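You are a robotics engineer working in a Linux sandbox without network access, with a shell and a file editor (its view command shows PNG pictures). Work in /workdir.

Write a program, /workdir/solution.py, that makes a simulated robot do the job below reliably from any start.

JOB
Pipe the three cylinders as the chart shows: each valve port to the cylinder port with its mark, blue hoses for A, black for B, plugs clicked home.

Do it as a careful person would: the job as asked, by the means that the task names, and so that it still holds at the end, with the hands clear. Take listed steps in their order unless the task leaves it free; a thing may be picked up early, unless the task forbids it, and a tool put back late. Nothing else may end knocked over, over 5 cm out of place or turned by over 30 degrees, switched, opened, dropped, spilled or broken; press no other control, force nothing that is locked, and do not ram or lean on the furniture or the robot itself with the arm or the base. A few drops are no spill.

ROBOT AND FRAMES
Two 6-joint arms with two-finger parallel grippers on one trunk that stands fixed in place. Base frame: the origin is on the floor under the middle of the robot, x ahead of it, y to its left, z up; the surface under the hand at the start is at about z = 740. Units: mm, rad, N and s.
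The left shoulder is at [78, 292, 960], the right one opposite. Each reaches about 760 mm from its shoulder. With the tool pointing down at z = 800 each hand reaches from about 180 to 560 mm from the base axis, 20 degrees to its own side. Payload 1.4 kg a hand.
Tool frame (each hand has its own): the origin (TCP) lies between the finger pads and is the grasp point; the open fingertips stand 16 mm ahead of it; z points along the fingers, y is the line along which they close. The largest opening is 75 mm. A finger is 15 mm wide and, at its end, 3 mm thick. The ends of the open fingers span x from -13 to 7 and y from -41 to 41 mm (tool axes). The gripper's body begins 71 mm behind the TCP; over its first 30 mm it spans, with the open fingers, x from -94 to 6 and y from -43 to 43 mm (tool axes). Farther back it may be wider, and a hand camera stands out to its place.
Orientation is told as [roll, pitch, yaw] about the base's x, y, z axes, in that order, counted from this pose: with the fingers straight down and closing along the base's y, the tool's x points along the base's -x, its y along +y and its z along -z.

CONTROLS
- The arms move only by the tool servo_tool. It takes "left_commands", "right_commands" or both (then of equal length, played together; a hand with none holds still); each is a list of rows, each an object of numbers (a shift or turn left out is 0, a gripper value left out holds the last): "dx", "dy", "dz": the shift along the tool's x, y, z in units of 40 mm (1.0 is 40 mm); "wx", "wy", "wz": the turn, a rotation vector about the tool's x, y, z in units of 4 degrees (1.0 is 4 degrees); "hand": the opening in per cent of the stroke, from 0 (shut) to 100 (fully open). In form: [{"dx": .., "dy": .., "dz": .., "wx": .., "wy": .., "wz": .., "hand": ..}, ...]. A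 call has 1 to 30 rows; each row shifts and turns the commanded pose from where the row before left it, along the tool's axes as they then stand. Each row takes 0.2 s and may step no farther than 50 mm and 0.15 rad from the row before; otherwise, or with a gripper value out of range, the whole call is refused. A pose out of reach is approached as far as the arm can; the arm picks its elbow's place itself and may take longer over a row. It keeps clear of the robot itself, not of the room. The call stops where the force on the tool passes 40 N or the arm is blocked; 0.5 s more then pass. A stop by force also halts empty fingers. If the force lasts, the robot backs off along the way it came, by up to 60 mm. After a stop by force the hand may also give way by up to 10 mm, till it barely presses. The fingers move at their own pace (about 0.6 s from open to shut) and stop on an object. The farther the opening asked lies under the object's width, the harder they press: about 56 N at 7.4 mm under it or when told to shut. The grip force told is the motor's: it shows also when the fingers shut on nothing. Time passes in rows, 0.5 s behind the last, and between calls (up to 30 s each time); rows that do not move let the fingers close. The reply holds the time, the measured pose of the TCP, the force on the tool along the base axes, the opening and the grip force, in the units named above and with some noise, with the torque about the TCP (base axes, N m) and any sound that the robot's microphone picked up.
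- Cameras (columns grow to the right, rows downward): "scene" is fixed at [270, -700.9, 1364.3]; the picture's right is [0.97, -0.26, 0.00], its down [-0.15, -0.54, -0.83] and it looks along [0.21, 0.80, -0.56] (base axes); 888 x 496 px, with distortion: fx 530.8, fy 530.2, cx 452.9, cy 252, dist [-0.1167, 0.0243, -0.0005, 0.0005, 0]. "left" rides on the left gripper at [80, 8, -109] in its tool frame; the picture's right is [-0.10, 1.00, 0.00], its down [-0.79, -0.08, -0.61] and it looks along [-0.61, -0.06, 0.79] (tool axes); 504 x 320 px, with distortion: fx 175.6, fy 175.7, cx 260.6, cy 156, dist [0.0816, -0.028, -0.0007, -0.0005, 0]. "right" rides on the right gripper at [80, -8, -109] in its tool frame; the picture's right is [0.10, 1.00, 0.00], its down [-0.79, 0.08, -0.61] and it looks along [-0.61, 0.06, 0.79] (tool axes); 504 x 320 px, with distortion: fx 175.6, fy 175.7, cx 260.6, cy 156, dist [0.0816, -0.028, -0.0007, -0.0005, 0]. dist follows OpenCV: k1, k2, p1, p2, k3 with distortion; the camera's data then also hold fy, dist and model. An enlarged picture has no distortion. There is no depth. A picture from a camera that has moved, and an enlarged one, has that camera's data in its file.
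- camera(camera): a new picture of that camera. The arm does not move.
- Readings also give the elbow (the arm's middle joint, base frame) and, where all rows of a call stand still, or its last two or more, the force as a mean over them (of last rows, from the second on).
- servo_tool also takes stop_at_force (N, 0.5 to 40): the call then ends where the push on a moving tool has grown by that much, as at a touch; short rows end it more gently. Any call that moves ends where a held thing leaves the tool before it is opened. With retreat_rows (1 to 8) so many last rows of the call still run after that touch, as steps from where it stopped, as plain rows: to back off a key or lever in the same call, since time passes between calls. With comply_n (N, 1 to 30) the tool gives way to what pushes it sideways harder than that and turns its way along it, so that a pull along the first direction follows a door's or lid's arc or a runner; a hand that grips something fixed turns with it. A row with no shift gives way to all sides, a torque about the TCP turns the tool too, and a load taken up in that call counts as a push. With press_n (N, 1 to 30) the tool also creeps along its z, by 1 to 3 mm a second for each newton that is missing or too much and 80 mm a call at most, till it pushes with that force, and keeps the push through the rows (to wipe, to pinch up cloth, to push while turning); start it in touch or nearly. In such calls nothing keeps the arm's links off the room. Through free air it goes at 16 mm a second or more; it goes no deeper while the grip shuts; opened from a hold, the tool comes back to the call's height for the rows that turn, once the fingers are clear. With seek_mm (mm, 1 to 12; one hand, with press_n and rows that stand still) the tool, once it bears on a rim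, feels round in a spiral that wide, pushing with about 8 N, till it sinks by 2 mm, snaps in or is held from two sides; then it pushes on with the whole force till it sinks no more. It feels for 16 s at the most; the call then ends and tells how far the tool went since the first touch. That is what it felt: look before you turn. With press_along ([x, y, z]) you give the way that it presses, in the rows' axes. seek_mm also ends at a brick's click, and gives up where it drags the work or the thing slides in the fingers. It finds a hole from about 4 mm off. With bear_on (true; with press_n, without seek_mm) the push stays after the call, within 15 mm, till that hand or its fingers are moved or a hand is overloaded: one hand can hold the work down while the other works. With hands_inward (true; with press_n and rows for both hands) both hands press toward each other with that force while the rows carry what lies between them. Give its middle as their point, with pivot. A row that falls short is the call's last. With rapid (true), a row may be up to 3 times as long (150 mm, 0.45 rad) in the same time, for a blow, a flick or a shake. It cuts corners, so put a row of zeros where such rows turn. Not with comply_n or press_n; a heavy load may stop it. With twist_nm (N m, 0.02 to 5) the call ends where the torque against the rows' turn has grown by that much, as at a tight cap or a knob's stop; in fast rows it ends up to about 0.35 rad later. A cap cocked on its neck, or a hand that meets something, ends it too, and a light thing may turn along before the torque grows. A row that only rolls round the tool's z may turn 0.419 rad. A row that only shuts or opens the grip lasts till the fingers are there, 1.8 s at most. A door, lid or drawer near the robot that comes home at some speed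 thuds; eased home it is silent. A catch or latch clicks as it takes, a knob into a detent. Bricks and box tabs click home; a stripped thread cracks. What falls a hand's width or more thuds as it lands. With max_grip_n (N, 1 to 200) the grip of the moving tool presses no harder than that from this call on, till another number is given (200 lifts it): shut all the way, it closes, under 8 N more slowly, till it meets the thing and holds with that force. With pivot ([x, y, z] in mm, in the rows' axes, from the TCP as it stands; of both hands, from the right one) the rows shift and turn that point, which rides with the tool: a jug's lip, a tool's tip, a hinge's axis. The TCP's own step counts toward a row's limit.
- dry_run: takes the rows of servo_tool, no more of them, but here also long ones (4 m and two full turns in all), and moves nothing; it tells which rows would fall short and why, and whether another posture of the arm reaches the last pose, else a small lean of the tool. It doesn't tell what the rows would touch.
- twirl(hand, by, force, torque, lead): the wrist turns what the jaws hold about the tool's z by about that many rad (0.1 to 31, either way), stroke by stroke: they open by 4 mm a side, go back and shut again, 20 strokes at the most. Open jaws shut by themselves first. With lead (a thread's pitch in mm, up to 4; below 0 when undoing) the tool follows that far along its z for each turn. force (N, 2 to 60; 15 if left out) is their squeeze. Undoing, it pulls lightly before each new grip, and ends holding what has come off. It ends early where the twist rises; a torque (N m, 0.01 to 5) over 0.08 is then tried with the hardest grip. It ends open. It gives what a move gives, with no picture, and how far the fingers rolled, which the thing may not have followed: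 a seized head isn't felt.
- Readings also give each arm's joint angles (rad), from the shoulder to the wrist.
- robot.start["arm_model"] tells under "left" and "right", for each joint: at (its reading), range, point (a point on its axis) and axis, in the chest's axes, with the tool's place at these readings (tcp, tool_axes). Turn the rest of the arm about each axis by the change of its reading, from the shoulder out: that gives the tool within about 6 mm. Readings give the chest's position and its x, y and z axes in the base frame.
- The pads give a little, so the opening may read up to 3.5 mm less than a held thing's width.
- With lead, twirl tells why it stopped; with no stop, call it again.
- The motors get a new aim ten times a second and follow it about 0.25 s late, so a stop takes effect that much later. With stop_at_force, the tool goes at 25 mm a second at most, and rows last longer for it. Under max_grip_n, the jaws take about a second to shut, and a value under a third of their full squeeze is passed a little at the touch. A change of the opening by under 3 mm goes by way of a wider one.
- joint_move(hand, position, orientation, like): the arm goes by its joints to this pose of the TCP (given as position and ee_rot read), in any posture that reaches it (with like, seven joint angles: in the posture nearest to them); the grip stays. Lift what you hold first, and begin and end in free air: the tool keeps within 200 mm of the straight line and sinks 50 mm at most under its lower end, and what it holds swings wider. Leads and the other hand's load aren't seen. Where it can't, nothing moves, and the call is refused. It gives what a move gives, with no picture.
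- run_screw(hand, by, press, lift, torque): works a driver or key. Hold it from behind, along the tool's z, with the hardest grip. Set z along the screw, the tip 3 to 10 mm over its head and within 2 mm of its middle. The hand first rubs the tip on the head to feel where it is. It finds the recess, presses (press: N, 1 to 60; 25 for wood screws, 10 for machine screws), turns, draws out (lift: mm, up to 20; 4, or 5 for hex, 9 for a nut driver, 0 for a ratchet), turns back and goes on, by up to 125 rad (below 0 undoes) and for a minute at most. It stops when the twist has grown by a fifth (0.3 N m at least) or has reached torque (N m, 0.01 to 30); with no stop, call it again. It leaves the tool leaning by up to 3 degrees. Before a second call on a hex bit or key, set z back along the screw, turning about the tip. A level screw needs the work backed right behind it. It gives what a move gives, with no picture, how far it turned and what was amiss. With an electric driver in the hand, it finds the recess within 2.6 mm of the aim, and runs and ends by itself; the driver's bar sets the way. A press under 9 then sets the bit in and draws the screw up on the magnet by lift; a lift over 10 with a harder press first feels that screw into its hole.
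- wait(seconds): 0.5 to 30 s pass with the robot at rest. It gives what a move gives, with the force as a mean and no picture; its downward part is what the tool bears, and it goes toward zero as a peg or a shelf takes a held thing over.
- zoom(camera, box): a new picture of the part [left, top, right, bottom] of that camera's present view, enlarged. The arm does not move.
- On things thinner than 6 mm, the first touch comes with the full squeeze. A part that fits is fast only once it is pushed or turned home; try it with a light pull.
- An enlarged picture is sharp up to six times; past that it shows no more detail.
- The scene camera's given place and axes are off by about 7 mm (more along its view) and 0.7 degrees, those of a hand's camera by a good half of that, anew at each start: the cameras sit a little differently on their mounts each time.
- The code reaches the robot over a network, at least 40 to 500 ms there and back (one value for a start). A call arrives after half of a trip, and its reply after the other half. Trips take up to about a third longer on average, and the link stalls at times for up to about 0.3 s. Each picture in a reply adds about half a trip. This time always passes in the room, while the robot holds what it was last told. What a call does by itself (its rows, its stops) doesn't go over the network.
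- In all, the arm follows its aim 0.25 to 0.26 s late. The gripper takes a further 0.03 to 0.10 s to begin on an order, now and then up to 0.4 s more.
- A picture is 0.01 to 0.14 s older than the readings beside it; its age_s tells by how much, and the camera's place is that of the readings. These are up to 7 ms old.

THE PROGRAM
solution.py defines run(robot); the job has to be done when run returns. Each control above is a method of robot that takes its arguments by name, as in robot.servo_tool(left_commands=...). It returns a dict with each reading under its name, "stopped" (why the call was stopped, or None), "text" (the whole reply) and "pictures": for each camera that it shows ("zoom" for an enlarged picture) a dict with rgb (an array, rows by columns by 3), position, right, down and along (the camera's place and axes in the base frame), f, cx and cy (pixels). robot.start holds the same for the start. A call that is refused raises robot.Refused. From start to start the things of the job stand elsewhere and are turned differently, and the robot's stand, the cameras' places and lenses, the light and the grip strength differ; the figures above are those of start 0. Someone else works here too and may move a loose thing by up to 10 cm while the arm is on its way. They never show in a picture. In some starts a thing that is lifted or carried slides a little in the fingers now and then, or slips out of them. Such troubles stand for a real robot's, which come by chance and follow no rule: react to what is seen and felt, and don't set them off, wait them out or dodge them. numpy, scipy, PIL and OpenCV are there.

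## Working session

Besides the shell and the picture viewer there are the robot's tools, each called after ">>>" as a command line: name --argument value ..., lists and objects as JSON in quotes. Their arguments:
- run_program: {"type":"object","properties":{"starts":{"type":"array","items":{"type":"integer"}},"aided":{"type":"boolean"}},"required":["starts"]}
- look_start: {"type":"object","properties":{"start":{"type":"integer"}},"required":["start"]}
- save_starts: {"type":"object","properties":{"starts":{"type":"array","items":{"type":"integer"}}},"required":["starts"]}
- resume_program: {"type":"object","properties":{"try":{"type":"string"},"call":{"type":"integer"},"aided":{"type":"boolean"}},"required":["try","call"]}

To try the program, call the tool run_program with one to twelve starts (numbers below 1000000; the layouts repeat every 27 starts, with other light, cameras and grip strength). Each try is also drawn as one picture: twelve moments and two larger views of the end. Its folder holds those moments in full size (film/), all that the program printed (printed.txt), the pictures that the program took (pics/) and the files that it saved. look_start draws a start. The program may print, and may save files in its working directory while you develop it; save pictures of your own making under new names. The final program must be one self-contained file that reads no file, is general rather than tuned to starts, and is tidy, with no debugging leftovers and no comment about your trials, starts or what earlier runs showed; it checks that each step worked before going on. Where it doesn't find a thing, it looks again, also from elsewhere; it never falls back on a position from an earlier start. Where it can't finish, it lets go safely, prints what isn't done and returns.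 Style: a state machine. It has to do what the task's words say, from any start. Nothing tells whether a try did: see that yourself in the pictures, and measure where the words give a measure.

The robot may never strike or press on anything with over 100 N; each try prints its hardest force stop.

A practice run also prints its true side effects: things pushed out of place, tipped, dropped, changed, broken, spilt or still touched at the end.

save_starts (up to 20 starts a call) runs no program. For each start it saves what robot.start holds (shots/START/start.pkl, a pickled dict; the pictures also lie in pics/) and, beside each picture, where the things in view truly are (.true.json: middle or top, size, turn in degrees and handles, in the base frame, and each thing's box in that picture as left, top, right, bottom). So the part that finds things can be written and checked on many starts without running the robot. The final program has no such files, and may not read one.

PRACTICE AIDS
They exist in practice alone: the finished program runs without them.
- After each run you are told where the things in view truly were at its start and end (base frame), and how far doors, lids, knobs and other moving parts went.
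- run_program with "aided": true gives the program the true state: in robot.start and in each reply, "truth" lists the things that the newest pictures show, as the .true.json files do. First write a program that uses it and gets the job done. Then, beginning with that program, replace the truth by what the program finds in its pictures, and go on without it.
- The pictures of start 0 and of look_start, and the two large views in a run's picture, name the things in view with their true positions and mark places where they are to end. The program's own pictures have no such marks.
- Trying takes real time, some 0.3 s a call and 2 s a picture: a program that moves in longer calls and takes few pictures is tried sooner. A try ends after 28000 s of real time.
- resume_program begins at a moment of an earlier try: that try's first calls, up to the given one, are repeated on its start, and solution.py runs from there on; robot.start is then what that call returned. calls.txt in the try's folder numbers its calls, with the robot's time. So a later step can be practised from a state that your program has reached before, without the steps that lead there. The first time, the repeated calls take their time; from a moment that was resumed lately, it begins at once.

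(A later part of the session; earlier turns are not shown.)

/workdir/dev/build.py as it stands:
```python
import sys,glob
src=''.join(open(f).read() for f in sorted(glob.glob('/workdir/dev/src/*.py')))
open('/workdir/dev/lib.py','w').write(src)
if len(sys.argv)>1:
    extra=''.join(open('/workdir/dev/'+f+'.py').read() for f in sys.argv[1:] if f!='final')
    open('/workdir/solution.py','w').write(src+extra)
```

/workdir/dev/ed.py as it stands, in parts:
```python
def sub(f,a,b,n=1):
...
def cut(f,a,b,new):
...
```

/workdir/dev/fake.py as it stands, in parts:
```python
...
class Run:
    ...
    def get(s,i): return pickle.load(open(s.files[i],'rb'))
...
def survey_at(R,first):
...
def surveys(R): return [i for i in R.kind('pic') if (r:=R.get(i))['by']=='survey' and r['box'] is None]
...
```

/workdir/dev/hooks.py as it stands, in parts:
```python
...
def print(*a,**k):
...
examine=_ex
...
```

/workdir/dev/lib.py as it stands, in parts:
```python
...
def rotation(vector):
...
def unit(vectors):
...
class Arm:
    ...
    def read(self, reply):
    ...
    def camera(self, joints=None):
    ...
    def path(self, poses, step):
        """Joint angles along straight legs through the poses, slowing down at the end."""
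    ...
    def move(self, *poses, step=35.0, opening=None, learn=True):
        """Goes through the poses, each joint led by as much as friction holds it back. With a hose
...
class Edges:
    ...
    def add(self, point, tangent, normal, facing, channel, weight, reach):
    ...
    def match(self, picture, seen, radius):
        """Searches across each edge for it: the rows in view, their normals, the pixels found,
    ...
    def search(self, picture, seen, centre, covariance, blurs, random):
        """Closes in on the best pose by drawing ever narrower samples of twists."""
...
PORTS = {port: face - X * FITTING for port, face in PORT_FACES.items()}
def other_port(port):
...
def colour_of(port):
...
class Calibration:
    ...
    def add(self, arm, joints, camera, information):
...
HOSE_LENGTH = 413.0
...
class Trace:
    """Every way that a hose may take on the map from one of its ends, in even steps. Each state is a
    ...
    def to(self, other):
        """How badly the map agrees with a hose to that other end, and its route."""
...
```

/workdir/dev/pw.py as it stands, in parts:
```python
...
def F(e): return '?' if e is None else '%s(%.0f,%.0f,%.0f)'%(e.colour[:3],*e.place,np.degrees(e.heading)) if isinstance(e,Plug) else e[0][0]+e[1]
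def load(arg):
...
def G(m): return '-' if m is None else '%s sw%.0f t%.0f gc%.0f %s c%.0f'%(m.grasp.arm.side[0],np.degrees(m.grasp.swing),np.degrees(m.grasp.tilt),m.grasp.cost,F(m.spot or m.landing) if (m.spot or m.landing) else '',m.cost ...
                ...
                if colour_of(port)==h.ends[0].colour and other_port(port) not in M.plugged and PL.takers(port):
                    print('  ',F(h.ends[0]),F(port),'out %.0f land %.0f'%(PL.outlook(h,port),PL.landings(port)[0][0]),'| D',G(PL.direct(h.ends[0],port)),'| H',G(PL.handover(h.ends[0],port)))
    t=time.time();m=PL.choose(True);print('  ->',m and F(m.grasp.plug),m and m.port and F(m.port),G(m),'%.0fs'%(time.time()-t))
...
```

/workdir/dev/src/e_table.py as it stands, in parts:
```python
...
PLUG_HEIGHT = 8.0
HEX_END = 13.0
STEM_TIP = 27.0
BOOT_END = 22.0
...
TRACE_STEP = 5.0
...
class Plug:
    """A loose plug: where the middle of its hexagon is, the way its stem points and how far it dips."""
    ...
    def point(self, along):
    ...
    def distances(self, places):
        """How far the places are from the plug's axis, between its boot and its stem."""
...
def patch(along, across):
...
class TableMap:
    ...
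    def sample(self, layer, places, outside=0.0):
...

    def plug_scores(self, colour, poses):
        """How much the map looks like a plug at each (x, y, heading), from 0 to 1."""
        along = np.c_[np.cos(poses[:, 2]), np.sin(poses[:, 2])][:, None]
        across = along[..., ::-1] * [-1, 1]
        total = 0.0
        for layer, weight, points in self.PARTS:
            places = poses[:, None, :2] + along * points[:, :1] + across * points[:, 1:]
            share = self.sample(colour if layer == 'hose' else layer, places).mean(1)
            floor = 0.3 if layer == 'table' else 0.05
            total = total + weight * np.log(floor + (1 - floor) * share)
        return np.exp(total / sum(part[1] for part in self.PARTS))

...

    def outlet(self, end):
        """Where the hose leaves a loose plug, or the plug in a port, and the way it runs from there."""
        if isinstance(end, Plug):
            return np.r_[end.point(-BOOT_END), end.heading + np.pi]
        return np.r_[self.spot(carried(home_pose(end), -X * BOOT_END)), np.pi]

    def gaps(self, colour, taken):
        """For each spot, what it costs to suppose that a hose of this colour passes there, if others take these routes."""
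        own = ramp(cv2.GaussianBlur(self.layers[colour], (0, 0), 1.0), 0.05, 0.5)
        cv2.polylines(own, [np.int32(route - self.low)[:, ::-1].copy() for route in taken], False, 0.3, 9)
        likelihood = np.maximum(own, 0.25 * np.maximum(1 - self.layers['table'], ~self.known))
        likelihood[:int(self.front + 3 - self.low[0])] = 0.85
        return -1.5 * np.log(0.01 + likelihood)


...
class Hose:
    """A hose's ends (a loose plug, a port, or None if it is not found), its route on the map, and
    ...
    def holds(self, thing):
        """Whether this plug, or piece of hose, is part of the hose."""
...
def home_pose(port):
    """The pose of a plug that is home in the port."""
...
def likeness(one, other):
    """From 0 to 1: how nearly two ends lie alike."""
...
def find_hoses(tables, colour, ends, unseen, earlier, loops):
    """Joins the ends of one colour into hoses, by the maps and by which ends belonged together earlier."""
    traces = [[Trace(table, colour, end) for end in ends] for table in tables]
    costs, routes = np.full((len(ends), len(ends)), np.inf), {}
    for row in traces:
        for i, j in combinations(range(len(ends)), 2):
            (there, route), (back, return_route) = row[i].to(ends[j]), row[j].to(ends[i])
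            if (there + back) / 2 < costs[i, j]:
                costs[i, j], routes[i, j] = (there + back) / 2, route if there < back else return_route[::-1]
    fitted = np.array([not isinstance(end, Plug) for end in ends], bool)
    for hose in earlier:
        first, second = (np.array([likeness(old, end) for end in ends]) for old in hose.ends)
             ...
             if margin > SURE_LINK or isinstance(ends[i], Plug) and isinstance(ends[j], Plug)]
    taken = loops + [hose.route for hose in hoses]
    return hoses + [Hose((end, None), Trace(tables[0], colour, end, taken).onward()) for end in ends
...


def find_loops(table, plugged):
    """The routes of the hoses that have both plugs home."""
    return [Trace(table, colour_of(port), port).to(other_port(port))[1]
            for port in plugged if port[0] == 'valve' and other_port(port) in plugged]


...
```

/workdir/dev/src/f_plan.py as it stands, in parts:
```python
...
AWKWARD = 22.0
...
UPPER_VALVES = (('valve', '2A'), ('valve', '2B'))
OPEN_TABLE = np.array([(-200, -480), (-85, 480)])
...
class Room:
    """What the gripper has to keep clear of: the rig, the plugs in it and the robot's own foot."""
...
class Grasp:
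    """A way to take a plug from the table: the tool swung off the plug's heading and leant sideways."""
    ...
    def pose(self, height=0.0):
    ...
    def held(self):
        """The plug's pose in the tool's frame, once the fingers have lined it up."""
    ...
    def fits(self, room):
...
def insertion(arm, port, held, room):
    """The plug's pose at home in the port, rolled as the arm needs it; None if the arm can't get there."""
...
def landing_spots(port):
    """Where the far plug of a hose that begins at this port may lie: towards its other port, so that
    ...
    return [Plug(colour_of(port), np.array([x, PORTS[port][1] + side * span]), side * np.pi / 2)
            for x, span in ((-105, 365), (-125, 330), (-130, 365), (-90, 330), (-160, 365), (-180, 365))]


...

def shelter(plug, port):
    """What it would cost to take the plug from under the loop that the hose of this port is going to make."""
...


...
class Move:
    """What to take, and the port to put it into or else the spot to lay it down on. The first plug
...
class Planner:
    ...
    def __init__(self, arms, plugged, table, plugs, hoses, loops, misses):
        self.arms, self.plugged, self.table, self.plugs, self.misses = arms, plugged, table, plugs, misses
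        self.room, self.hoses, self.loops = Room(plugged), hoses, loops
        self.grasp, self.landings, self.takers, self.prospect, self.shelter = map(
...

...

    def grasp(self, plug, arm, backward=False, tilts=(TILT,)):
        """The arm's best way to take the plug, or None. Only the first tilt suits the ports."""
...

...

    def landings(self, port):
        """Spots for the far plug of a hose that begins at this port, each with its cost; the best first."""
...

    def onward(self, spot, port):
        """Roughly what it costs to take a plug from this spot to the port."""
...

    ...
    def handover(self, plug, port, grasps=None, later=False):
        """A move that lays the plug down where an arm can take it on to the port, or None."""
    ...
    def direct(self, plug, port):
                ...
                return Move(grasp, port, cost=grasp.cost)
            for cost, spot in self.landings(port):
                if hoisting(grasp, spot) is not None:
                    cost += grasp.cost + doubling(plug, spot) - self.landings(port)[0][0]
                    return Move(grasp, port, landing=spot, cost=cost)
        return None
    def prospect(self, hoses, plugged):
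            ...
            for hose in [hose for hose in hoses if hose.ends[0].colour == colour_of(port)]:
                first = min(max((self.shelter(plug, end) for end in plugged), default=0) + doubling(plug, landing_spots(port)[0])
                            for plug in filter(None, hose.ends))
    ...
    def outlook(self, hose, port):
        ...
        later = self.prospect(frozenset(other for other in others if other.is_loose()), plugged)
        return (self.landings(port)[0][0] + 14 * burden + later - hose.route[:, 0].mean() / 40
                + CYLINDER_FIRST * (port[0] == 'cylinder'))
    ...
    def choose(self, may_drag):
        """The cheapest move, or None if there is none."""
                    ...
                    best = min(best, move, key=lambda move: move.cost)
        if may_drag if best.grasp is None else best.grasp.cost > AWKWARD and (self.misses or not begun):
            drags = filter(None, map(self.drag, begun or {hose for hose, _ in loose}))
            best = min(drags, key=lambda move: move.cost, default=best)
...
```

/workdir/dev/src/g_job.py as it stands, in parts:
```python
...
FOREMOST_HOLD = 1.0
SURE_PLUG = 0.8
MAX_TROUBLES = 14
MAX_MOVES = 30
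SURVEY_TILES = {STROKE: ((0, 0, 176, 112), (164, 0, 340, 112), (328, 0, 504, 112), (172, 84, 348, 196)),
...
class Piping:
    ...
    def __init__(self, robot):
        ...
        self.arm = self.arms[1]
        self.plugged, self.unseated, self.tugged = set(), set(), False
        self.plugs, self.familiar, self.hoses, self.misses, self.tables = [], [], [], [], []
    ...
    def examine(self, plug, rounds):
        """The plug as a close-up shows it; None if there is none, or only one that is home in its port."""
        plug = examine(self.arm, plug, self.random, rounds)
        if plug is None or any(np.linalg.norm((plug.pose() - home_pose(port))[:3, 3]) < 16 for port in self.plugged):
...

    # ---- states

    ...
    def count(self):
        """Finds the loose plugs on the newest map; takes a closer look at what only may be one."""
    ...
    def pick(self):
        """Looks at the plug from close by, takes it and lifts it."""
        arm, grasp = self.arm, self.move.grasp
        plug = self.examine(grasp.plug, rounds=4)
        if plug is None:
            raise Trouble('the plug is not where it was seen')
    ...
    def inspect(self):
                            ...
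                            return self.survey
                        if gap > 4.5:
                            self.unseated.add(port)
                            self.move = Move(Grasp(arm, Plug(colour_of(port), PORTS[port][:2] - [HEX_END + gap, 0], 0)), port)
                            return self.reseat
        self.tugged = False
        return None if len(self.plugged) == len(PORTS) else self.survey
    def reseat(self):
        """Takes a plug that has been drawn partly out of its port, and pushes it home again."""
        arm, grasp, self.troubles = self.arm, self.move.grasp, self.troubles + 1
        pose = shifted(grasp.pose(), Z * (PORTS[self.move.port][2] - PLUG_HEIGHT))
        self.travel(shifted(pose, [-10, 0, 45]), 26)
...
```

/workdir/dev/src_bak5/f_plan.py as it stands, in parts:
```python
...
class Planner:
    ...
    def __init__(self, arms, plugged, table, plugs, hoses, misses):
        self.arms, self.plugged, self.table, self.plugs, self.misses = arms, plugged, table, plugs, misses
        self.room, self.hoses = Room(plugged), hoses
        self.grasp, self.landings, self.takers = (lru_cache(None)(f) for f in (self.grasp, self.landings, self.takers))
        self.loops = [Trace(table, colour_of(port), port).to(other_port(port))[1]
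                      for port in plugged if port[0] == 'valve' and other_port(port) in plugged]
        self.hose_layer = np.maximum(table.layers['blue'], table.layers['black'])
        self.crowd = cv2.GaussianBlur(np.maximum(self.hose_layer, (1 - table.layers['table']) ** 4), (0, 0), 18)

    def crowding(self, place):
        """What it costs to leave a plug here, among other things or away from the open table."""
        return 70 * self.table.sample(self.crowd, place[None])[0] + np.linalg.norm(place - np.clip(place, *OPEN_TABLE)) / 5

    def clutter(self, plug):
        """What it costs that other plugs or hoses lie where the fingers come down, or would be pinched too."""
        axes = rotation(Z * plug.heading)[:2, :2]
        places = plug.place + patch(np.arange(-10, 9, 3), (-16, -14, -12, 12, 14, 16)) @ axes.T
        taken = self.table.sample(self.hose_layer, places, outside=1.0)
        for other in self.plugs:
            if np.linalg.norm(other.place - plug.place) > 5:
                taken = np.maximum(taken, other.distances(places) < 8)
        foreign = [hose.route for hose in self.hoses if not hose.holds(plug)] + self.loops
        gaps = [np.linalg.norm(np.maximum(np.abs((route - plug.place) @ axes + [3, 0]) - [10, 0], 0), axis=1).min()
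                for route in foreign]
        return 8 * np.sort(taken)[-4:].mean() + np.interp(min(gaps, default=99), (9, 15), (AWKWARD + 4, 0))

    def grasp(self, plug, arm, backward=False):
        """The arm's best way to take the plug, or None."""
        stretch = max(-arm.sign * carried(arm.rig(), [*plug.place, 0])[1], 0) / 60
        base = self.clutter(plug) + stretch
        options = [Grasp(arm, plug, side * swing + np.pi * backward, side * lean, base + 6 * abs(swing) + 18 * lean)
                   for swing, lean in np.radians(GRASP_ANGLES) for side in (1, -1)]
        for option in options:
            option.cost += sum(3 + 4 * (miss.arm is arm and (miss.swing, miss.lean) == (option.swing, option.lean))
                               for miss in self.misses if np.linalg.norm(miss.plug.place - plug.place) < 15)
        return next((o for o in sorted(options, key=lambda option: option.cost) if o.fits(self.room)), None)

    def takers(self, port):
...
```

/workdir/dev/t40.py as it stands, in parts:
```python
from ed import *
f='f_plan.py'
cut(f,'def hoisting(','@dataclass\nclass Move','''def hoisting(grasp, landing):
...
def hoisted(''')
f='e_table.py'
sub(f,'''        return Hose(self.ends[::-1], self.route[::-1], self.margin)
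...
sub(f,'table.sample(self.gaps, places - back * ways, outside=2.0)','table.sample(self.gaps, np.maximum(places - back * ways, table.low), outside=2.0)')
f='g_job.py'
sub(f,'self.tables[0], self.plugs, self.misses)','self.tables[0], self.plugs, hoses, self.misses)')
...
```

```bash
cd /workdir/dev; cp lib.py lib_old.py; python3 build.py; cat > t60.py <<'E'
from fake import *
import re,sys
# collect picks near loops: plug-frame loop points (map), eye, outcome
out=[]
for d in sorted(sum([glob.glob('/workdir/runs/%s*'%r) for r in sys.argv[2:]],[])):
    n=d.split('/')[-1];R=Run(n);S=surveys(R);L=open(d+'/dev.txt').read().split('\n');none=0
    for k,l in enumerate(L):
        if l.startswith('PLAN none'): none=int(l.split()[2]);continue
        if not l.startswith('PLAN'): continue
        back=none;none=0
        if 'DRAG' in l: continue
        no=int(l.split()[-1]);first=[s for s in S if s<=no][-1-back]
        plugged=R.get(first)['plugged']
        if len(plugged)<2: continue
        res='ok'
        for m in L[k+1:]:
            if m.startswith('PLAN'): break
            if re.match(r'(pick|hoist|align|lay_down): ',m): res=m[:70];break
        x,y,h=map(float,re.search(r'\((-?\d+),(-?\d+),(-?\d+)',l).groups());gc=float(re.search(r'gc (\S+)',l).group(1))
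        M=survey_at(R,first)
        loops=[(p,Trace(M,colour_of(p),p).to(other_port(p))[1]) for p in plugged if p[0]=='valve' and other_port(p) in plugged]
        out.append(dict(run=n,no=no,place=np.array([x,y]),heading=np.radians(h),gc=gc,res=res,eye=M.eye,loops=loops,line=l))
    pickle.dump(out,open(sys.argv[1],'wb'))
E
(timeout 560 python3 t60.py /tmp/p1.pkl 036 033_start1 > /tmp/l1 2>&1 & timeout 560 python3 t60.py /tmp/p2.pkl 034 033_start2 > /tmp/l2 2>&1; wait); tail -n3 /tmp/l1 /tmp/l2
```

```text
==> /tmp/l1 <==

==> /tmp/l2 <==
```

```bash
cd /workdir/dev; cat > t61.py <<'E'
from fake import *
D=pickle.load(open('/tmp/p1.pkl','rb'))+pickle.load(open('/tmp/p2.pkl','rb'));print(len(D),len({d['run'] for d in D}))
def draped(eye,route,a,b):
    s=np.linspace(0,1,len(route))*HOSE_LENGTH
    z=sum(PORTS[p][2]*np.maximum(1-(t/(130+0.8*PORTS[p][2]))**2,0)**2 for p,t in((a,s),(b,s[::-1])));z=np.maximum(z,3)
    return np.c_[eye[:2]+(route-eye[:2])*((eye[2]-z)/(eye[2]-8))[:,None],z]
rows=[]
for d in D:
    if not d['loops']: continue
    ax=rotation(Z*d['heading'])[:2,:2]
    old=min(np.linalg.norm(np.maximum(np.abs((r-d['place'])@ax+[3,0])-[10,0],0),axis=1).min() for p,r in d['loops'])
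    P=np.vstack([draped(d['eye'],r,p,other_port(p)) for p,r in d['loops']]);loc=(P[:,:2]-d['place'])@ax;z=P[:,2]
    back=13+0.5*z
    g=np.hypot(np.maximum(np.maximum(loc[:,0]-7,-back-loc[:,0]),0),loc[:,1]);k=g.argmin()
    rows.append((g[k],old,loc[k],z[k],d))
for g,old,loc,z,d in sorted(rows,key=lambda r:r[0]):
    if g<19 or old<15 or d['res']!='ok' and g<60: print('%4.0f %4.0f'%(g,old),loc.round(),'z%.0f'%z,d['run'],d['no'],d['place'],'gc',d['gc'],d['res'][:60])
E
python3 t61.py
```

```text
362 28
   0   40 [-33.  -0.] z50 034_start27 317 [ -23. -347.] gc 0.0 pick: the right arm did not get there: held back
   0    0 [1. 0.] z13 034_start27 557 [-117.  299.] gc 26.0 align: the left arm did not get there: held back
   0   26 [-25.  -0.] z50 034_start28 779 [-25. 200.] gc 1.8 pick: the right arm did not get there: held back
   1   32 [ 6. -1.] z46 033_start23 119 [ -77. -201.] gc 3.8 pick: the fingers shut to 0 mm, not on the plug alone
   1    1 [-11.   1.] z8 036_start39 170 [-163.  204.] gc 33.9 pick: the fingers shut to 4 mm, not on the plug alone
   1   13 [-11.   1.] z34 033_start20 493 [-90. 267.] gc 9.9 ok
   1   11 [ 6. -1.] z33 036_start61 244 [-111. -190.] gc 15.8 pick: the fingers shut to 3 mm, not on the plug alone
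   1   13 [8. 0.] z35 036_start61 283 [-105. -191.] gc 15.1 lay_down: the right arm did not get there: held back
   2   23 [-34.  -2.] z48 033_start23 270 [-76.  83.] gc 10.6 pick: the plug is not where it was seen
   2   23 [-33.  -2.] z47 033_start23 236 [-76.  83.] gc 6.4 pick: the plug is not where it was seen
   2   16 [5. 2.] z49 034_start30 114 [ -69. -195.] gc 3.8 pick: the fingers shut to 0 mm, not on the plug alone
   2    4 [-9.  2.] z41 036_start53 463 [ -82. -336.] gc 32.4 align: the right arm did not get there: held back
   2   40 [-27.   2.] z50 034_start34 264 [ -21. -348.] gc 1.3 pick: the right arm did not get there: stopped in row 5 (rig
   3   18 [-28.  -3.] z30 034_start26 580 [-112.  -39.] gc 0.0 ok
   3   11 [-25.   3.] z23 033_start19 242 [-119. -193.] gc 18.6 ok
   3   20 [-31.   1.] z31 034_start25 524 [-118.  -21.] gc 6.7 ok
   4   14 [-28.   3.] z24 033_start17 416 [-149. -215.] gc 13.6 ok
   5   18 [11.  1.] z42 033_start20 460 [ -88. -182.] gc 5.2 pick: the plug is not where it was seen
   6   34 [12. -2.] z48 033_start20 112 [ -69. -332.] gc 3.8 ok
   6   14 [13. -2.] z29 034_start29 452 [-113. -319.] gc 6.3 ok
   6   27 [-14.   6.] z50 033_start23 415 [-35. 346.] gc 1.3 pick: the left arm was held back on its way
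   8    7 [-26.   8.] z21 034_start29 125 [-117. -357.] gc 34.0 ok
   9   12 [-32.   5.] z23 033_start20 508 [-119. -219.] gc 15.2 ok
   9   12 [-16.  -9.] z3 033_start23 350 [-149. -175.] gc 20.0 ok
  10   14 [-25.  -0.] z3 036_start55 354 [-139. -174.] gc 19.5 ok
  10   21 [12.  9.] z27 036_start55 254 [-136.   77.] gc 0.7 ok
  10   14 [-23.   8.] z6 036_start35 361 [-127.  157.] gc 5.8 hoist: the left arm did not get there: held back
  11   15 [-18.  11.] z3 036_start35 482 [-135.  174.] gc 4.8 ok
  12   16 [-18.  12.] z3 033_start23 390 [-122.  182.] gc 3.4 ok
  13   25 [12. 12.] z37 033_start24 126 [-102. -211.] gc 0.0 ok
  13   15 [-22.  11.] z3 036_start35 610 [-186.  268.] gc 1.4 ok
  14   13 [ 9. 13.] z3 033_start21 397 [-171. -266.] gc 20.4 ok
  14   22 [ 15. -11.] z23 034_start28 250 [-133.   82.] gc 0.0 ok
  14   31 [  4. -14.] z50 034_start26 417 [ -37. -189.] gc 6.3 pick: the fingers shut to 18 mm, not on the plug alone
  14   15 [-24. -11.] z3 034_start27 483 [-203.  212.] gc 7.4 ok
  15   32 [20.  8.] z30 034_start26 494 [-116. -197.] gc 0.0 ok
  15   15 [-17. -15.] z14 033_start21 306 [-119.  325.] gc 6.3 ok
  15   12 [ 18. -10.] z4 034_start34 281 [-165.  140.] gc 19.3 ok
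  16   15 [-17.  15.] z3 033_start19 343 [-217. -133.] gc 4.7 ok
  16   18 [-27.  -9.] z3 033_start23 464 [-180.  279.] gc 0.0 ok
  16   14 [ -6. -16.] z3 036_start61 221 [-204.  232.] gc 15.1 pick: there is no room to take the plug
  16   16 [-14. -16.] z9 036_start61 414 [-125.  316.] gc 3.7 ok
  16   18 [-43.   8.] z33 036_start55 128 [-111. -375.] gc 0.0 hoist: the right arm did not get there: held back
  16   19 [-30.  -3.] z3 036_start55 304 [-170. -107.] gc 5.0 ok
  17   14 [-43.   8.] z29 034_start25 466 [ -89. -252.] gc 15.4 ok
  18   20 [-28.  15.] z11 036_start54 367 [-113.   27.] gc 1.3 ok
  18   28 [-49.   5.] z37 034_start26 112 [-102. -107.] gc 0.0 ok
  18   28 [23. -8.] z36 034_start34 100 [ -92. -306.] gc 0.0 ok
  18   16 [21. 11.] z3 033_start21 357 [-183.  -62.] gc 2.5 hoist: the right arm was held back on its way
  18   38 [-55.  -4.] z47 033_start17 431 [-114. -178.] gc 1.3 ok
  18   29 [23. -8.] z36 036_start61 117 [ -91. -307.] gc 0.0 ok
  18   36 [ 19. -14.] z38 034_start32 159 [-113. -180.] gc 0.1 ok
  18   28 [-48.   2.] z34 036_start53 127 [-103. -106.] gc 1.3 ok
  21    1 [ 2. 21.] z50 034_start34 356 [ -72. -342.] gc 34.0 ok
  22   30 [-43.  -6.] z18 034_start26 593 [-143.   38.] gc 7.3 align: the plug sits too badly in the fingers for valve 2A
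  22   30 [ 21. -16.] z39 034_start30 391 [-104.  -31.] gc 3.0 hoist: the right arm did not get there: held back
  24   24 [17. 21.] z3 033_start23 477 [-177. -288.] gc 0.7 pick: the right arm was held back on its way
  27   26 [-48.  18.] z31 034_start25 447 [ -86. -253.] gc 0.0 pick: the fingers shut to 4 mm, not on the plug alone
  29   27 [-18.  29.] z3 036_start53 523 [ -93. -264.] gc 7.2 pick: the right arm did not get there: stopped in row 1 (rig
  37   62 [26. 31.] z48 033_start24 629 [ -72. -162.] gc 12.2 pick: the plug is not where it was seen
  38   61 [24. 34.] z48 033_start24 598 [ -73. -161.] gc 8.0 pick: the plug is not where it was seen
  52   55 [-65.  36.] z27 033_start16 226 [-140. -400.] gc 0.0 pick: the right arm was held back on its way
  56   55 [-13.  56.] z12 034_start30 455 [-165. -357.] gc 5.2 pick: the fingers shut to 19 mm, not on the plug alone
  56   56 [-12.  56.] z12 034_start30 442 [-165. -357.] gc 1.5 pick: the right arm did not get there: out of reach
```

```bash
cd /workdir/dev; cat ed.py; cat > /tmp/e1.py <<'E'
import sys;sys.path.insert(0,'/workdir/dev')
from ed import *
sub('e_table.py','''    def outlet(self, end):''','''    def draped(self, hose):
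        """Where a hose truly runs, and how high: where it hangs from a port, it shows too far from the eye."""
        lengths, rise = TRACE_STEP * np.arange(len(hose.route)), np.zeros(len(hose.route))
        for end, along in zip(hose.ends, (lengths, lengths[::-1])):
            if end in PORTS:
                height = PORTS[end][2] - PLUG_HEIGHT
                rise += height * np.maximum(1 - (along / (135 + 0.8 * height)) ** 2, 0) ** 2
        return hose.route + np.outer(rise, [1, 1]) * (self.eye[:2] - hose.route) / (self.eye[2] - PLUG_HEIGHT), rise

    def outlet(self, end):''')
sub('e_table.py','taken = loops + [hose.route for hose in hoses]','taken = [hose.route for hose in loops + hoses]')
sub('e_table.py','''    """The routes of the hoses that have both plugs home."""
    return [Trace(table, colour_of(port), port).to(other_port(port))[1]
''','''    """The hoses that have both plugs home."""
    return [Hose((port, other_port(port)), Trace(table, colour_of(port), port).to(other_port(port))[1])
''')
sub('f_plan.py','''(-90, 330), (-160, 365), (-180, 365))]''','''(-90, 330), (-150, 365))]''')
cut('f_plan.py','''        self.room, self.hoses, self.loops = Room(plugged), hoses, loops''','''    def grasp(self, plug, arm, backward''','''        self.room, self.hoses = Room(plugged), hoses
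        self.courses = {hose: table.draped(hose) for hose in hoses + loops}
        self.hose_layer = np.maximum(table.layers['blue'], table.layers['black'])
        for method in (self.crowd, self.grasp, self.takers, self.handiness, self.landings, self.prospect):
            setattr(self, method.__name__, lru_cache(None)(method))

    def crowd(self, gone):
        """A map of how much lies about each spot, once the hose of that plug is gone."""
        layer = np.maximum(self.hose_layer, (1 - self.table.layers['table']) ** 4)
        for hose in self.hoses:
            if gone is not None and gone in hose.ends:
                plugs = [np.array([end.point(-BOOT_END), end.point(STEM_TIP)]) for end in filter(None, hose.ends)]
                self.table.paint(layer, [hose.route, *plugs], 0, 20)
        return cv2.GaussianBlur(layer, (0, 0), 18)

    def crowding(self, place, gone=None):
        """What it costs to leave a plug here, among other things or away from the open table."""
        astray = np.linalg.norm(place - np.clip(place, *OPEN_TABLE))
        return 70 * self.table.sample(self.crowd(gone), place[None])[0] + astray / 5

    def clutter(self, plug):
        """What it costs that other plugs or hoses lie where the fingers come down, or would be pinched too."""
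        axes = rotation(Z * plug.heading)[:2, :2]
        places = plug.place + patch(np.arange(-10, 9, 3), (-16, -14, -12, 12, 14, 16)) @ axes.T
        taken, gap = self.table.sample(self.hose_layer, places, outside=1.0), np.inf
        for other in self.plugs:
            if np.linalg.norm(other.place - plug.place) > 5:
                taken = np.maximum(taken, other.distances(places) < 8)
        for hose, (course, rise) in self.courses.items():
            if not hose.holds(plug):
                along, across = ((course - plug.place) @ axes).T
                gap = min(gap, np.hypot(np.maximum(np.abs(along + 3 + rise / 5) - plug.SPAN, 0), across).min())
        return 8 * np.sort(taken)[-4:].mean() + np.interp(gap, (9, 15), (AWKWARD + 4, 0))

''')
cut('f_plan.py','''    def landings(self, port):''','''    def onward(self, spot, port):''','''    def handiness(self, port, rank):
        """In how many ways a plug on one of this port's landing spots could be taken to the other port."""
        spot, far_port = landing_spots(port)[rank], other_port(port)
        grasps = (Grasp(arm, replace(spot, heading=spot.heading + turn)) for arm in self.arms for turn in (-0.2, 0.2))
        return sum(grasp.fits(self.room) and insertion(grasp.arm, far_port, grasp.held(), self.room) is not None
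                   for grasp in grasps)

    def landings(self, plug, port):
        """Spots for the far plug of a hose that begins with this plug at this port, with their costs; the best first."""
        options = []
        for rank, spot in enumerate(landing_spots(port)):
            alike = sum(likeness(spot, other) for other in self.plugs if other is not plug)
            crowding = np.mean([self.crowding(spot.point(along), plug) for along in (0, -30, -60)])
            options.append((crowding + 4 * max(2 - self.handiness(port, rank), 0) + 5 * alike + rank ** 2 / 4, spot))
        return sorted(options, key=lambda option: option[0])

''')
sub('f_plan.py','for cost, spot in self.landings(port):','for cost, spot in self.landings(plug, port):')
sub('f_plan.py','- self.landings(port)[0][0]\n','- self.landings(plug, port)[0][0]\n')
sub('f_plan.py','return (self.landings(port)[0][0] + 14','return (self.landings(hose.ends[0], port)[0][0] + 14')
sub('f_plan.py','max((self.shelter(plug, end)','max((shelter(plug, end)')
sub('f_plan.py','def shelter(plug, port):','@lru_cache(4096)\ndef shelter(plug, port):')
sub('e_table.py','''        cv2.polylines(own, [np.int32(route - self.low)[:, ::-1].copy() for route in taken], False, 0.3, 9)
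''','''        self.paint(own, taken, 0.3, 9)
''')
sub('e_table.py','''    def plug_scores(self''','''    def paint(self, layer, routes, value, width):
        cv2.polylines(layer, [np.int32(route - self.low)[:, ::-1].copy() for route in routes], False, value, width)

    def plug_scores(self''')
cut('g_job.py','''        plug = examine(self.arm, plug, self.random, rounds)''','''    # ---- states''','''        plug, eye = examine(self.arm, plug, self.random, rounds), self.arm.camera()[:3, 3]
        if plug is not None and abs(plug.heading) < 0.3:
            sight = unit(plug.pose()[:3, 3] - eye)
            if any(np.linalg.norm(np.cross(sight, home_pose(port)[:3, 3] - eye)) < 10 for port in self.plugged):
                return None
        return plug

''')
sub('g_job.py','''                        if gap > 4.5:
                            self.unseated.add(port)
                            self.move = Move(Grasp(arm, Plug(colour_of(port), PORTS[port][:2] - [HEX_END + gap, 0], 0)), port)
                            return self.reseat
''','''                        if gap > MAX_PROTRUSION:
                            self.unseated.add(port)
                        if gap > MAX_PROTRUSION and self.reseated.count(port) < 3:
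                            self.move = Move(Grasp(arm, Plug(colour_of(port), PORTS[port][:2] - [HEX_END + gap, 0], 0)), port)
                            return self.reseat
''')
sub('g_job.py','''        arm, grasp, self.troubles = self.arm, self.move.grasp, self.troubles + 1
''','''        arm, grasp = self.arm, self.move.grasp
        self.reseated.append(self.move.port)
''')
sub('g_job.py','self.plugged, self.unseated, self.tugged = set(), set(), False','self.plugged, self.unseated, self.reseated, self.tugged = set(), set(), [], False')
sub('g_job.py','SURE_PLUG = 0.8\n','SURE_PLUG = 0.8\nMAX_PROTRUSION = 1.7\n')
E
python3 /tmp/e1.py; sed -i 's/r>4.5/r>1.7/' hooks.py; sed -i 's/PL.landings(port)/PL.landings(h.ends[0],port)/' pw.py; python3 build.py; python3 pw.py 036_start61:244v 036_start55:128 036_start53:463 034_start26:211 033_start20:493 036_start35:361
```

```text
def sub(f,a,b,n=1):
    s=open('/workdir/dev/src/'+f).read();assert a in s,(f,a);open('/workdir/dev/src/'+f,'w').write(s.replace(a,b,n))
def cut(f,a,b,new):
    s=open('/workdir/dev/src/'+f).read();i=s.index(a);j=s.index(b,i) if b else len(s);open('/workdir/dev/src/'+f,'w').write(s[:i]+new+s[j:])
036_start61:244
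   bla(-204,232,88) v1B out 23 land 0 | D l sw-24 t30 gc20 bla(-105,422,90) c20 | H l sw-24 t30 gc20 bla(-135,210,70) c30
   bla(-204,232,88) c1B out 47 land 4 | D l sw-24 t30 gc20 bla(-125,14,-90) c28 | H l sw-24 t30 gc20 bla(-135,330,0) c34
   bla(-111,-190,-88) v1B out 19 land 0 | D l sw0 t30 gc34 bla(-105,422,90) c42 | H r sw0 t30 gc26 bla(-135,30,-35) c43
   bla(-111,-190,-88) c1B out 39 land 1 | D l sw0 t30 gc34 bla(-125,14,-90) c34 | H r sw180 t30 gc26 bla(-135,30,-70) c37
   bla(-214,-226,-96) v1B out 23 land 0 | D l sw-12 t30 gc37 bla(-105,422,90) c45 | H r sw180 t30 gc27 bla(-160,0,-100) c46
   bla(-214,-226,-96) c1B out 47 land 4 | D l sw-12 t30 gc37 bla(-125,14,-90) c37 | H r sw180 t30 gc27 bla(-160,0,-100) c38
   bla(-85,261,86) v1B out 19 land 0 | D l sw-12 t30 gc9 bla(-105,422,90) c9 | H l sw-12 t30 gc9 bla(-110,330,70) c19
   bla(-85,261,86) c1B out 39 land 1 | D l sw-12 t30 gc9 bla(-125,14,-90) c17 | H l sw-12 t30 gc9 bla(-110,330,0) c23
  -> bla(-85,261,86) v1B l sw-12 t30 gc9 bla(-105,422,90) c28 0s
036_start55:128
  -> blu(-111,-375,-84) v3A r sw0 t30 gc0 blu(-130,-422,-90) c20 4s
036_start53:463
  -> bla(-82,-336,-31) c2B r sw0 t30 gc32  c76 1s
034_start26:211
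  -> bla(-189,287,92) v1B l sw-12 t30 gc1 bla(-105,422,90) c42 11s
033_start20:493
  -> bla(-91,-85,-80) None r sw180 t30 gc0 bla(-120,-152,-94) c5 3s
036_start35:361
  -> blu(-127,157,67) v1A l sw0 t30 gc4 blu(-125,425,90) c16 2s
```

View /workdir/v/a.png

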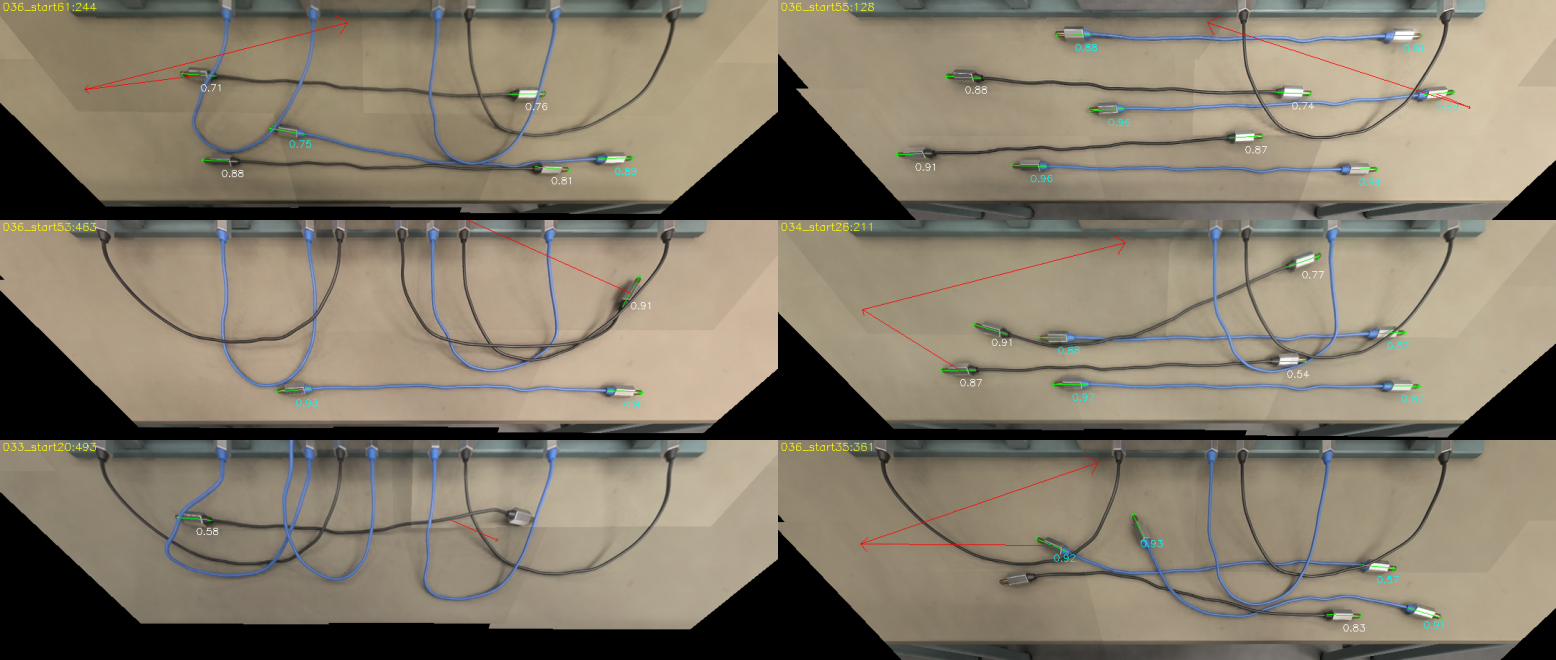

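```bash
cd /workdir/dev; cat > /tmp/e2.py <<'E'
import sys;sys.path.insert(0,'/workdir/dev')
from ed import *
sub('f_plan.py','np.interp(gap, (9, 15), (AWKWARD + 4, 0))','np.interp(gap, (3, 9, 15), (2 * AWKWARD, AWKWARD + 4, 0))')
sub('f_plan.py','''        if may_drag if best.grasp is None else best.grasp.cost > AWKWARD and (self.misses or not begun):
''','''        bearable = AWKWARD * (1.8 if begun and not self.misses else 1)
        if may_drag if best.grasp is None else best.grasp.cost > bearable:
''')
E
python3 /tmp/e2.py; python3 build.py; cat > t62.py <<'E'
from pw import *
M,P,H,PL=load(sys.argv[1]);m=PL.choose(True);print(F(m.grasp.plug),G(m))
for h in H:
    for p in filter(None,h.ends):
        if isinstance(p,Plug): print(F(p),'clutter %.0f'%PL.clutter(p),{F(q):round(float(shelter(p,q))) for q in PORTS if q[0]=='valve'},G(PL.handover(p,next(q for q in UPPER_VALVES if colour_of(q)==p.colour),later=True)))
    print()
E
python3 t62.py 034_start26:211; python3 pw.py 034_start26:211v 036_start53:463 036_start39:170 034_start27:557
```

```text
bla(-189,287,92) l sw-12 t30 gc1 bla(-105,422,90) c42
blu(-209,131,90) clutter 0 {'v1A': 22, 'v1B': 0, 'v2A': 0, 'v2B': 0, 'v3A': 0, 'v3B': 0} l sw-24 t6 gc4 blu(-185,360,70) c14
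blu(-211,-326,-91) clutter 0 {'v1A': 0, 'v1B': 0, 'v2A': 0, 'v2B': 0, 'v3A': 0, 'v3B': 0} r sw0 t30 gc0 blu(-160,-360,0) c22

blu(-144,151,90) clutter 34 {'v1A': 0, 'v1B': 18, 'v2A': 0, 'v2B': 0, 'v3A': 0, 'v3B': 0} l sw-24 t30 gc37 blu(-135,360,70) c47
blu(-138,-306,-90) clutter 46 {'v1A': 0, 'v1B': 0, 'v2A': 0, 'v2B': 0, 'v3A': 0, 'v3B': 22} r sw0 t30 gc46 blu(-160,-360,0) c68

bla(-133,243,73) clutter 0 {'v1A': 0, 'v1B': 10, 'v2A': 0, 'v2B': 0, 'v3A': 0, 'v3B': 0} l sw0 t30 gc0 bla(-160,330,0) c18
bla(-39,-188,-70) clutter 0 {'v1A': 0, 'v1B': 0, 'v2A': 0, 'v2B': 0, 'v3A': 22, 'v3B': 0} -

bla(-189,287,92) clutter 0 {'v1A': 0, 'v1B': 0, 'v2A': 0, 'v2B': 0, 'v3A': 0, 'v3B': 0} l sw-12 t30 gc1 bla(-160,330,0) c19
bla(-177,-167,-90) clutter 37 {'v1A': 0, 'v1B': 0, 'v2A': 0, 'v2B': 0, 'v3A': 22, 'v3B': 22} r sw0 t30 gc37 bla(-160,-360,-70) c47

034_start26:211
   blu(-209,131,90) v1A out 31 land 0 | D - | H l sw-24 t6 gc4 blu(-110,300,70) c14
   blu(-209,131,90) c1A out 62 land 11 | D r sw0 t30 gc0 blu(-105,-165,-90) c8 | H r sw0 t30 gc0 blu(-110,90,0) c14
   blu(-144,151,90) v1A out 34 land 0 | D l sw-24 t30 gc37 blu(-105,460,90) c37 | H l sw-24 t30 gc37 blu(-110,300,70) c47
   blu(-144,151,90) c1A out 63 land 10 | D r sw0 t30 gc35 blu(-105,-165,-90) c43 | H r sw0 t30 gc35 blu(-110,180,0) c50
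   bla(-133,243,73) v1B out 43 land 0 | D l sw0 t30 gc0 bla(-105,422,90) c0 | H l sw0 t30 gc0 bla(-110,300,70) c10
   bla(-133,243,73) c1B out 64 land 1 | D l sw0 t30 gc0 bla(-105,-21,-90) c8 | H l sw0 t30 gc0 bla(-135,330,0) c14
   bla(-189,287,92) v1B out 41 land 0 | D l sw-12 t30 gc1 bla(-105,422,90) c1 | H l sw-12 t30 gc1 bla(-135,330,70) c11
   bla(-189,287,92) c1B out 64 land 3 | D l sw-12 t30 gc1 bla(-90,14,-90) c9 | H l sw-12 t30 gc1 bla(-135,330,0) c15
   blu(-211,-326,-91) v1A out 31 land 0 | D - | H r sw0 t30 gc0 blu(-110,90,0) c14
   blu(-211,-326,-91) c1A out 62 land 11 | D r sw0 t30 gc0 blu(-105,-165,-90) c0 | H r sw0 t30 gc0 blu(-160,-360,-100) c10
   blu(-138,-306,-90) v1A out 34 land 0 | D - | H r sw0 t30 gc46 blu(-110,90,0) c60
   blu(-138,-306,-90) c1A out 63 land 9 | D r sw0 t30 gc46 blu(-105,-165,-90) c46 | H r sw0 t30 gc46 blu(-160,-360,-70) c56
   bla(-39,-188,-70) v1B out 43 land 1 | D - | H -
   bla(-39,-188,-70) c1B out 64 land 1 | D - | H -
   bla(-177,-167,-90) v1B out 41 land 1 | D l sw-12 t30 gc49 bla(-105,422,90) c57 | H r sw0 t30 gc37 bla(-110,60,0) c51
   bla(-177,-167,-90) c1B out 64 land 3 | D l sw-12 t30 gc49 bla(-90,14,-90) c49 | H l sw-12 t30 gc49 bla(-135,330,-70) c59
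  -> bla(-189,287,92) v1B l sw-12 t30 gc1 bla(-105,422,90) c42 1s
036_start53:463
  -> bla(-157,-194,-89) None r sw180 t30 gc8 bla(-120,-219,-110) c14 4s
036_start39:170
  -> bla(-62,349,-157) None l sw180 t30 gc0 bla(-80,357,96) c3 3s
034_start27:557
  -> blu(-159,247,53) None l sw0 t30 gc5 blu(-120,319,104) c8 1s
```

View /workdir/v/a.png

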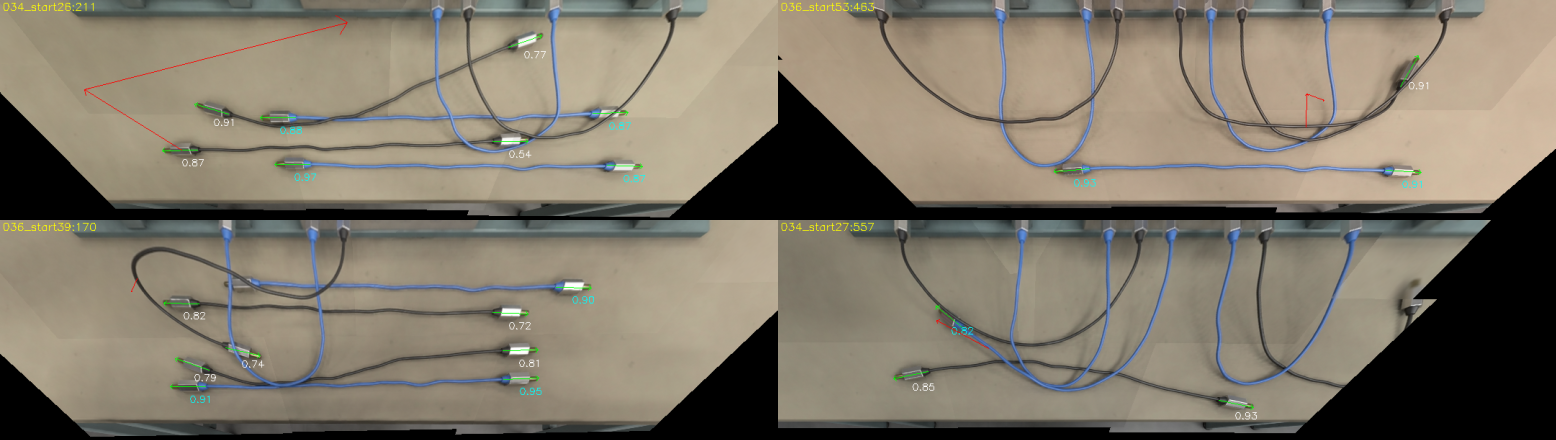

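```bash
cd /workdir/dev; python3 build.py hooks
```

```text
(no output)
```

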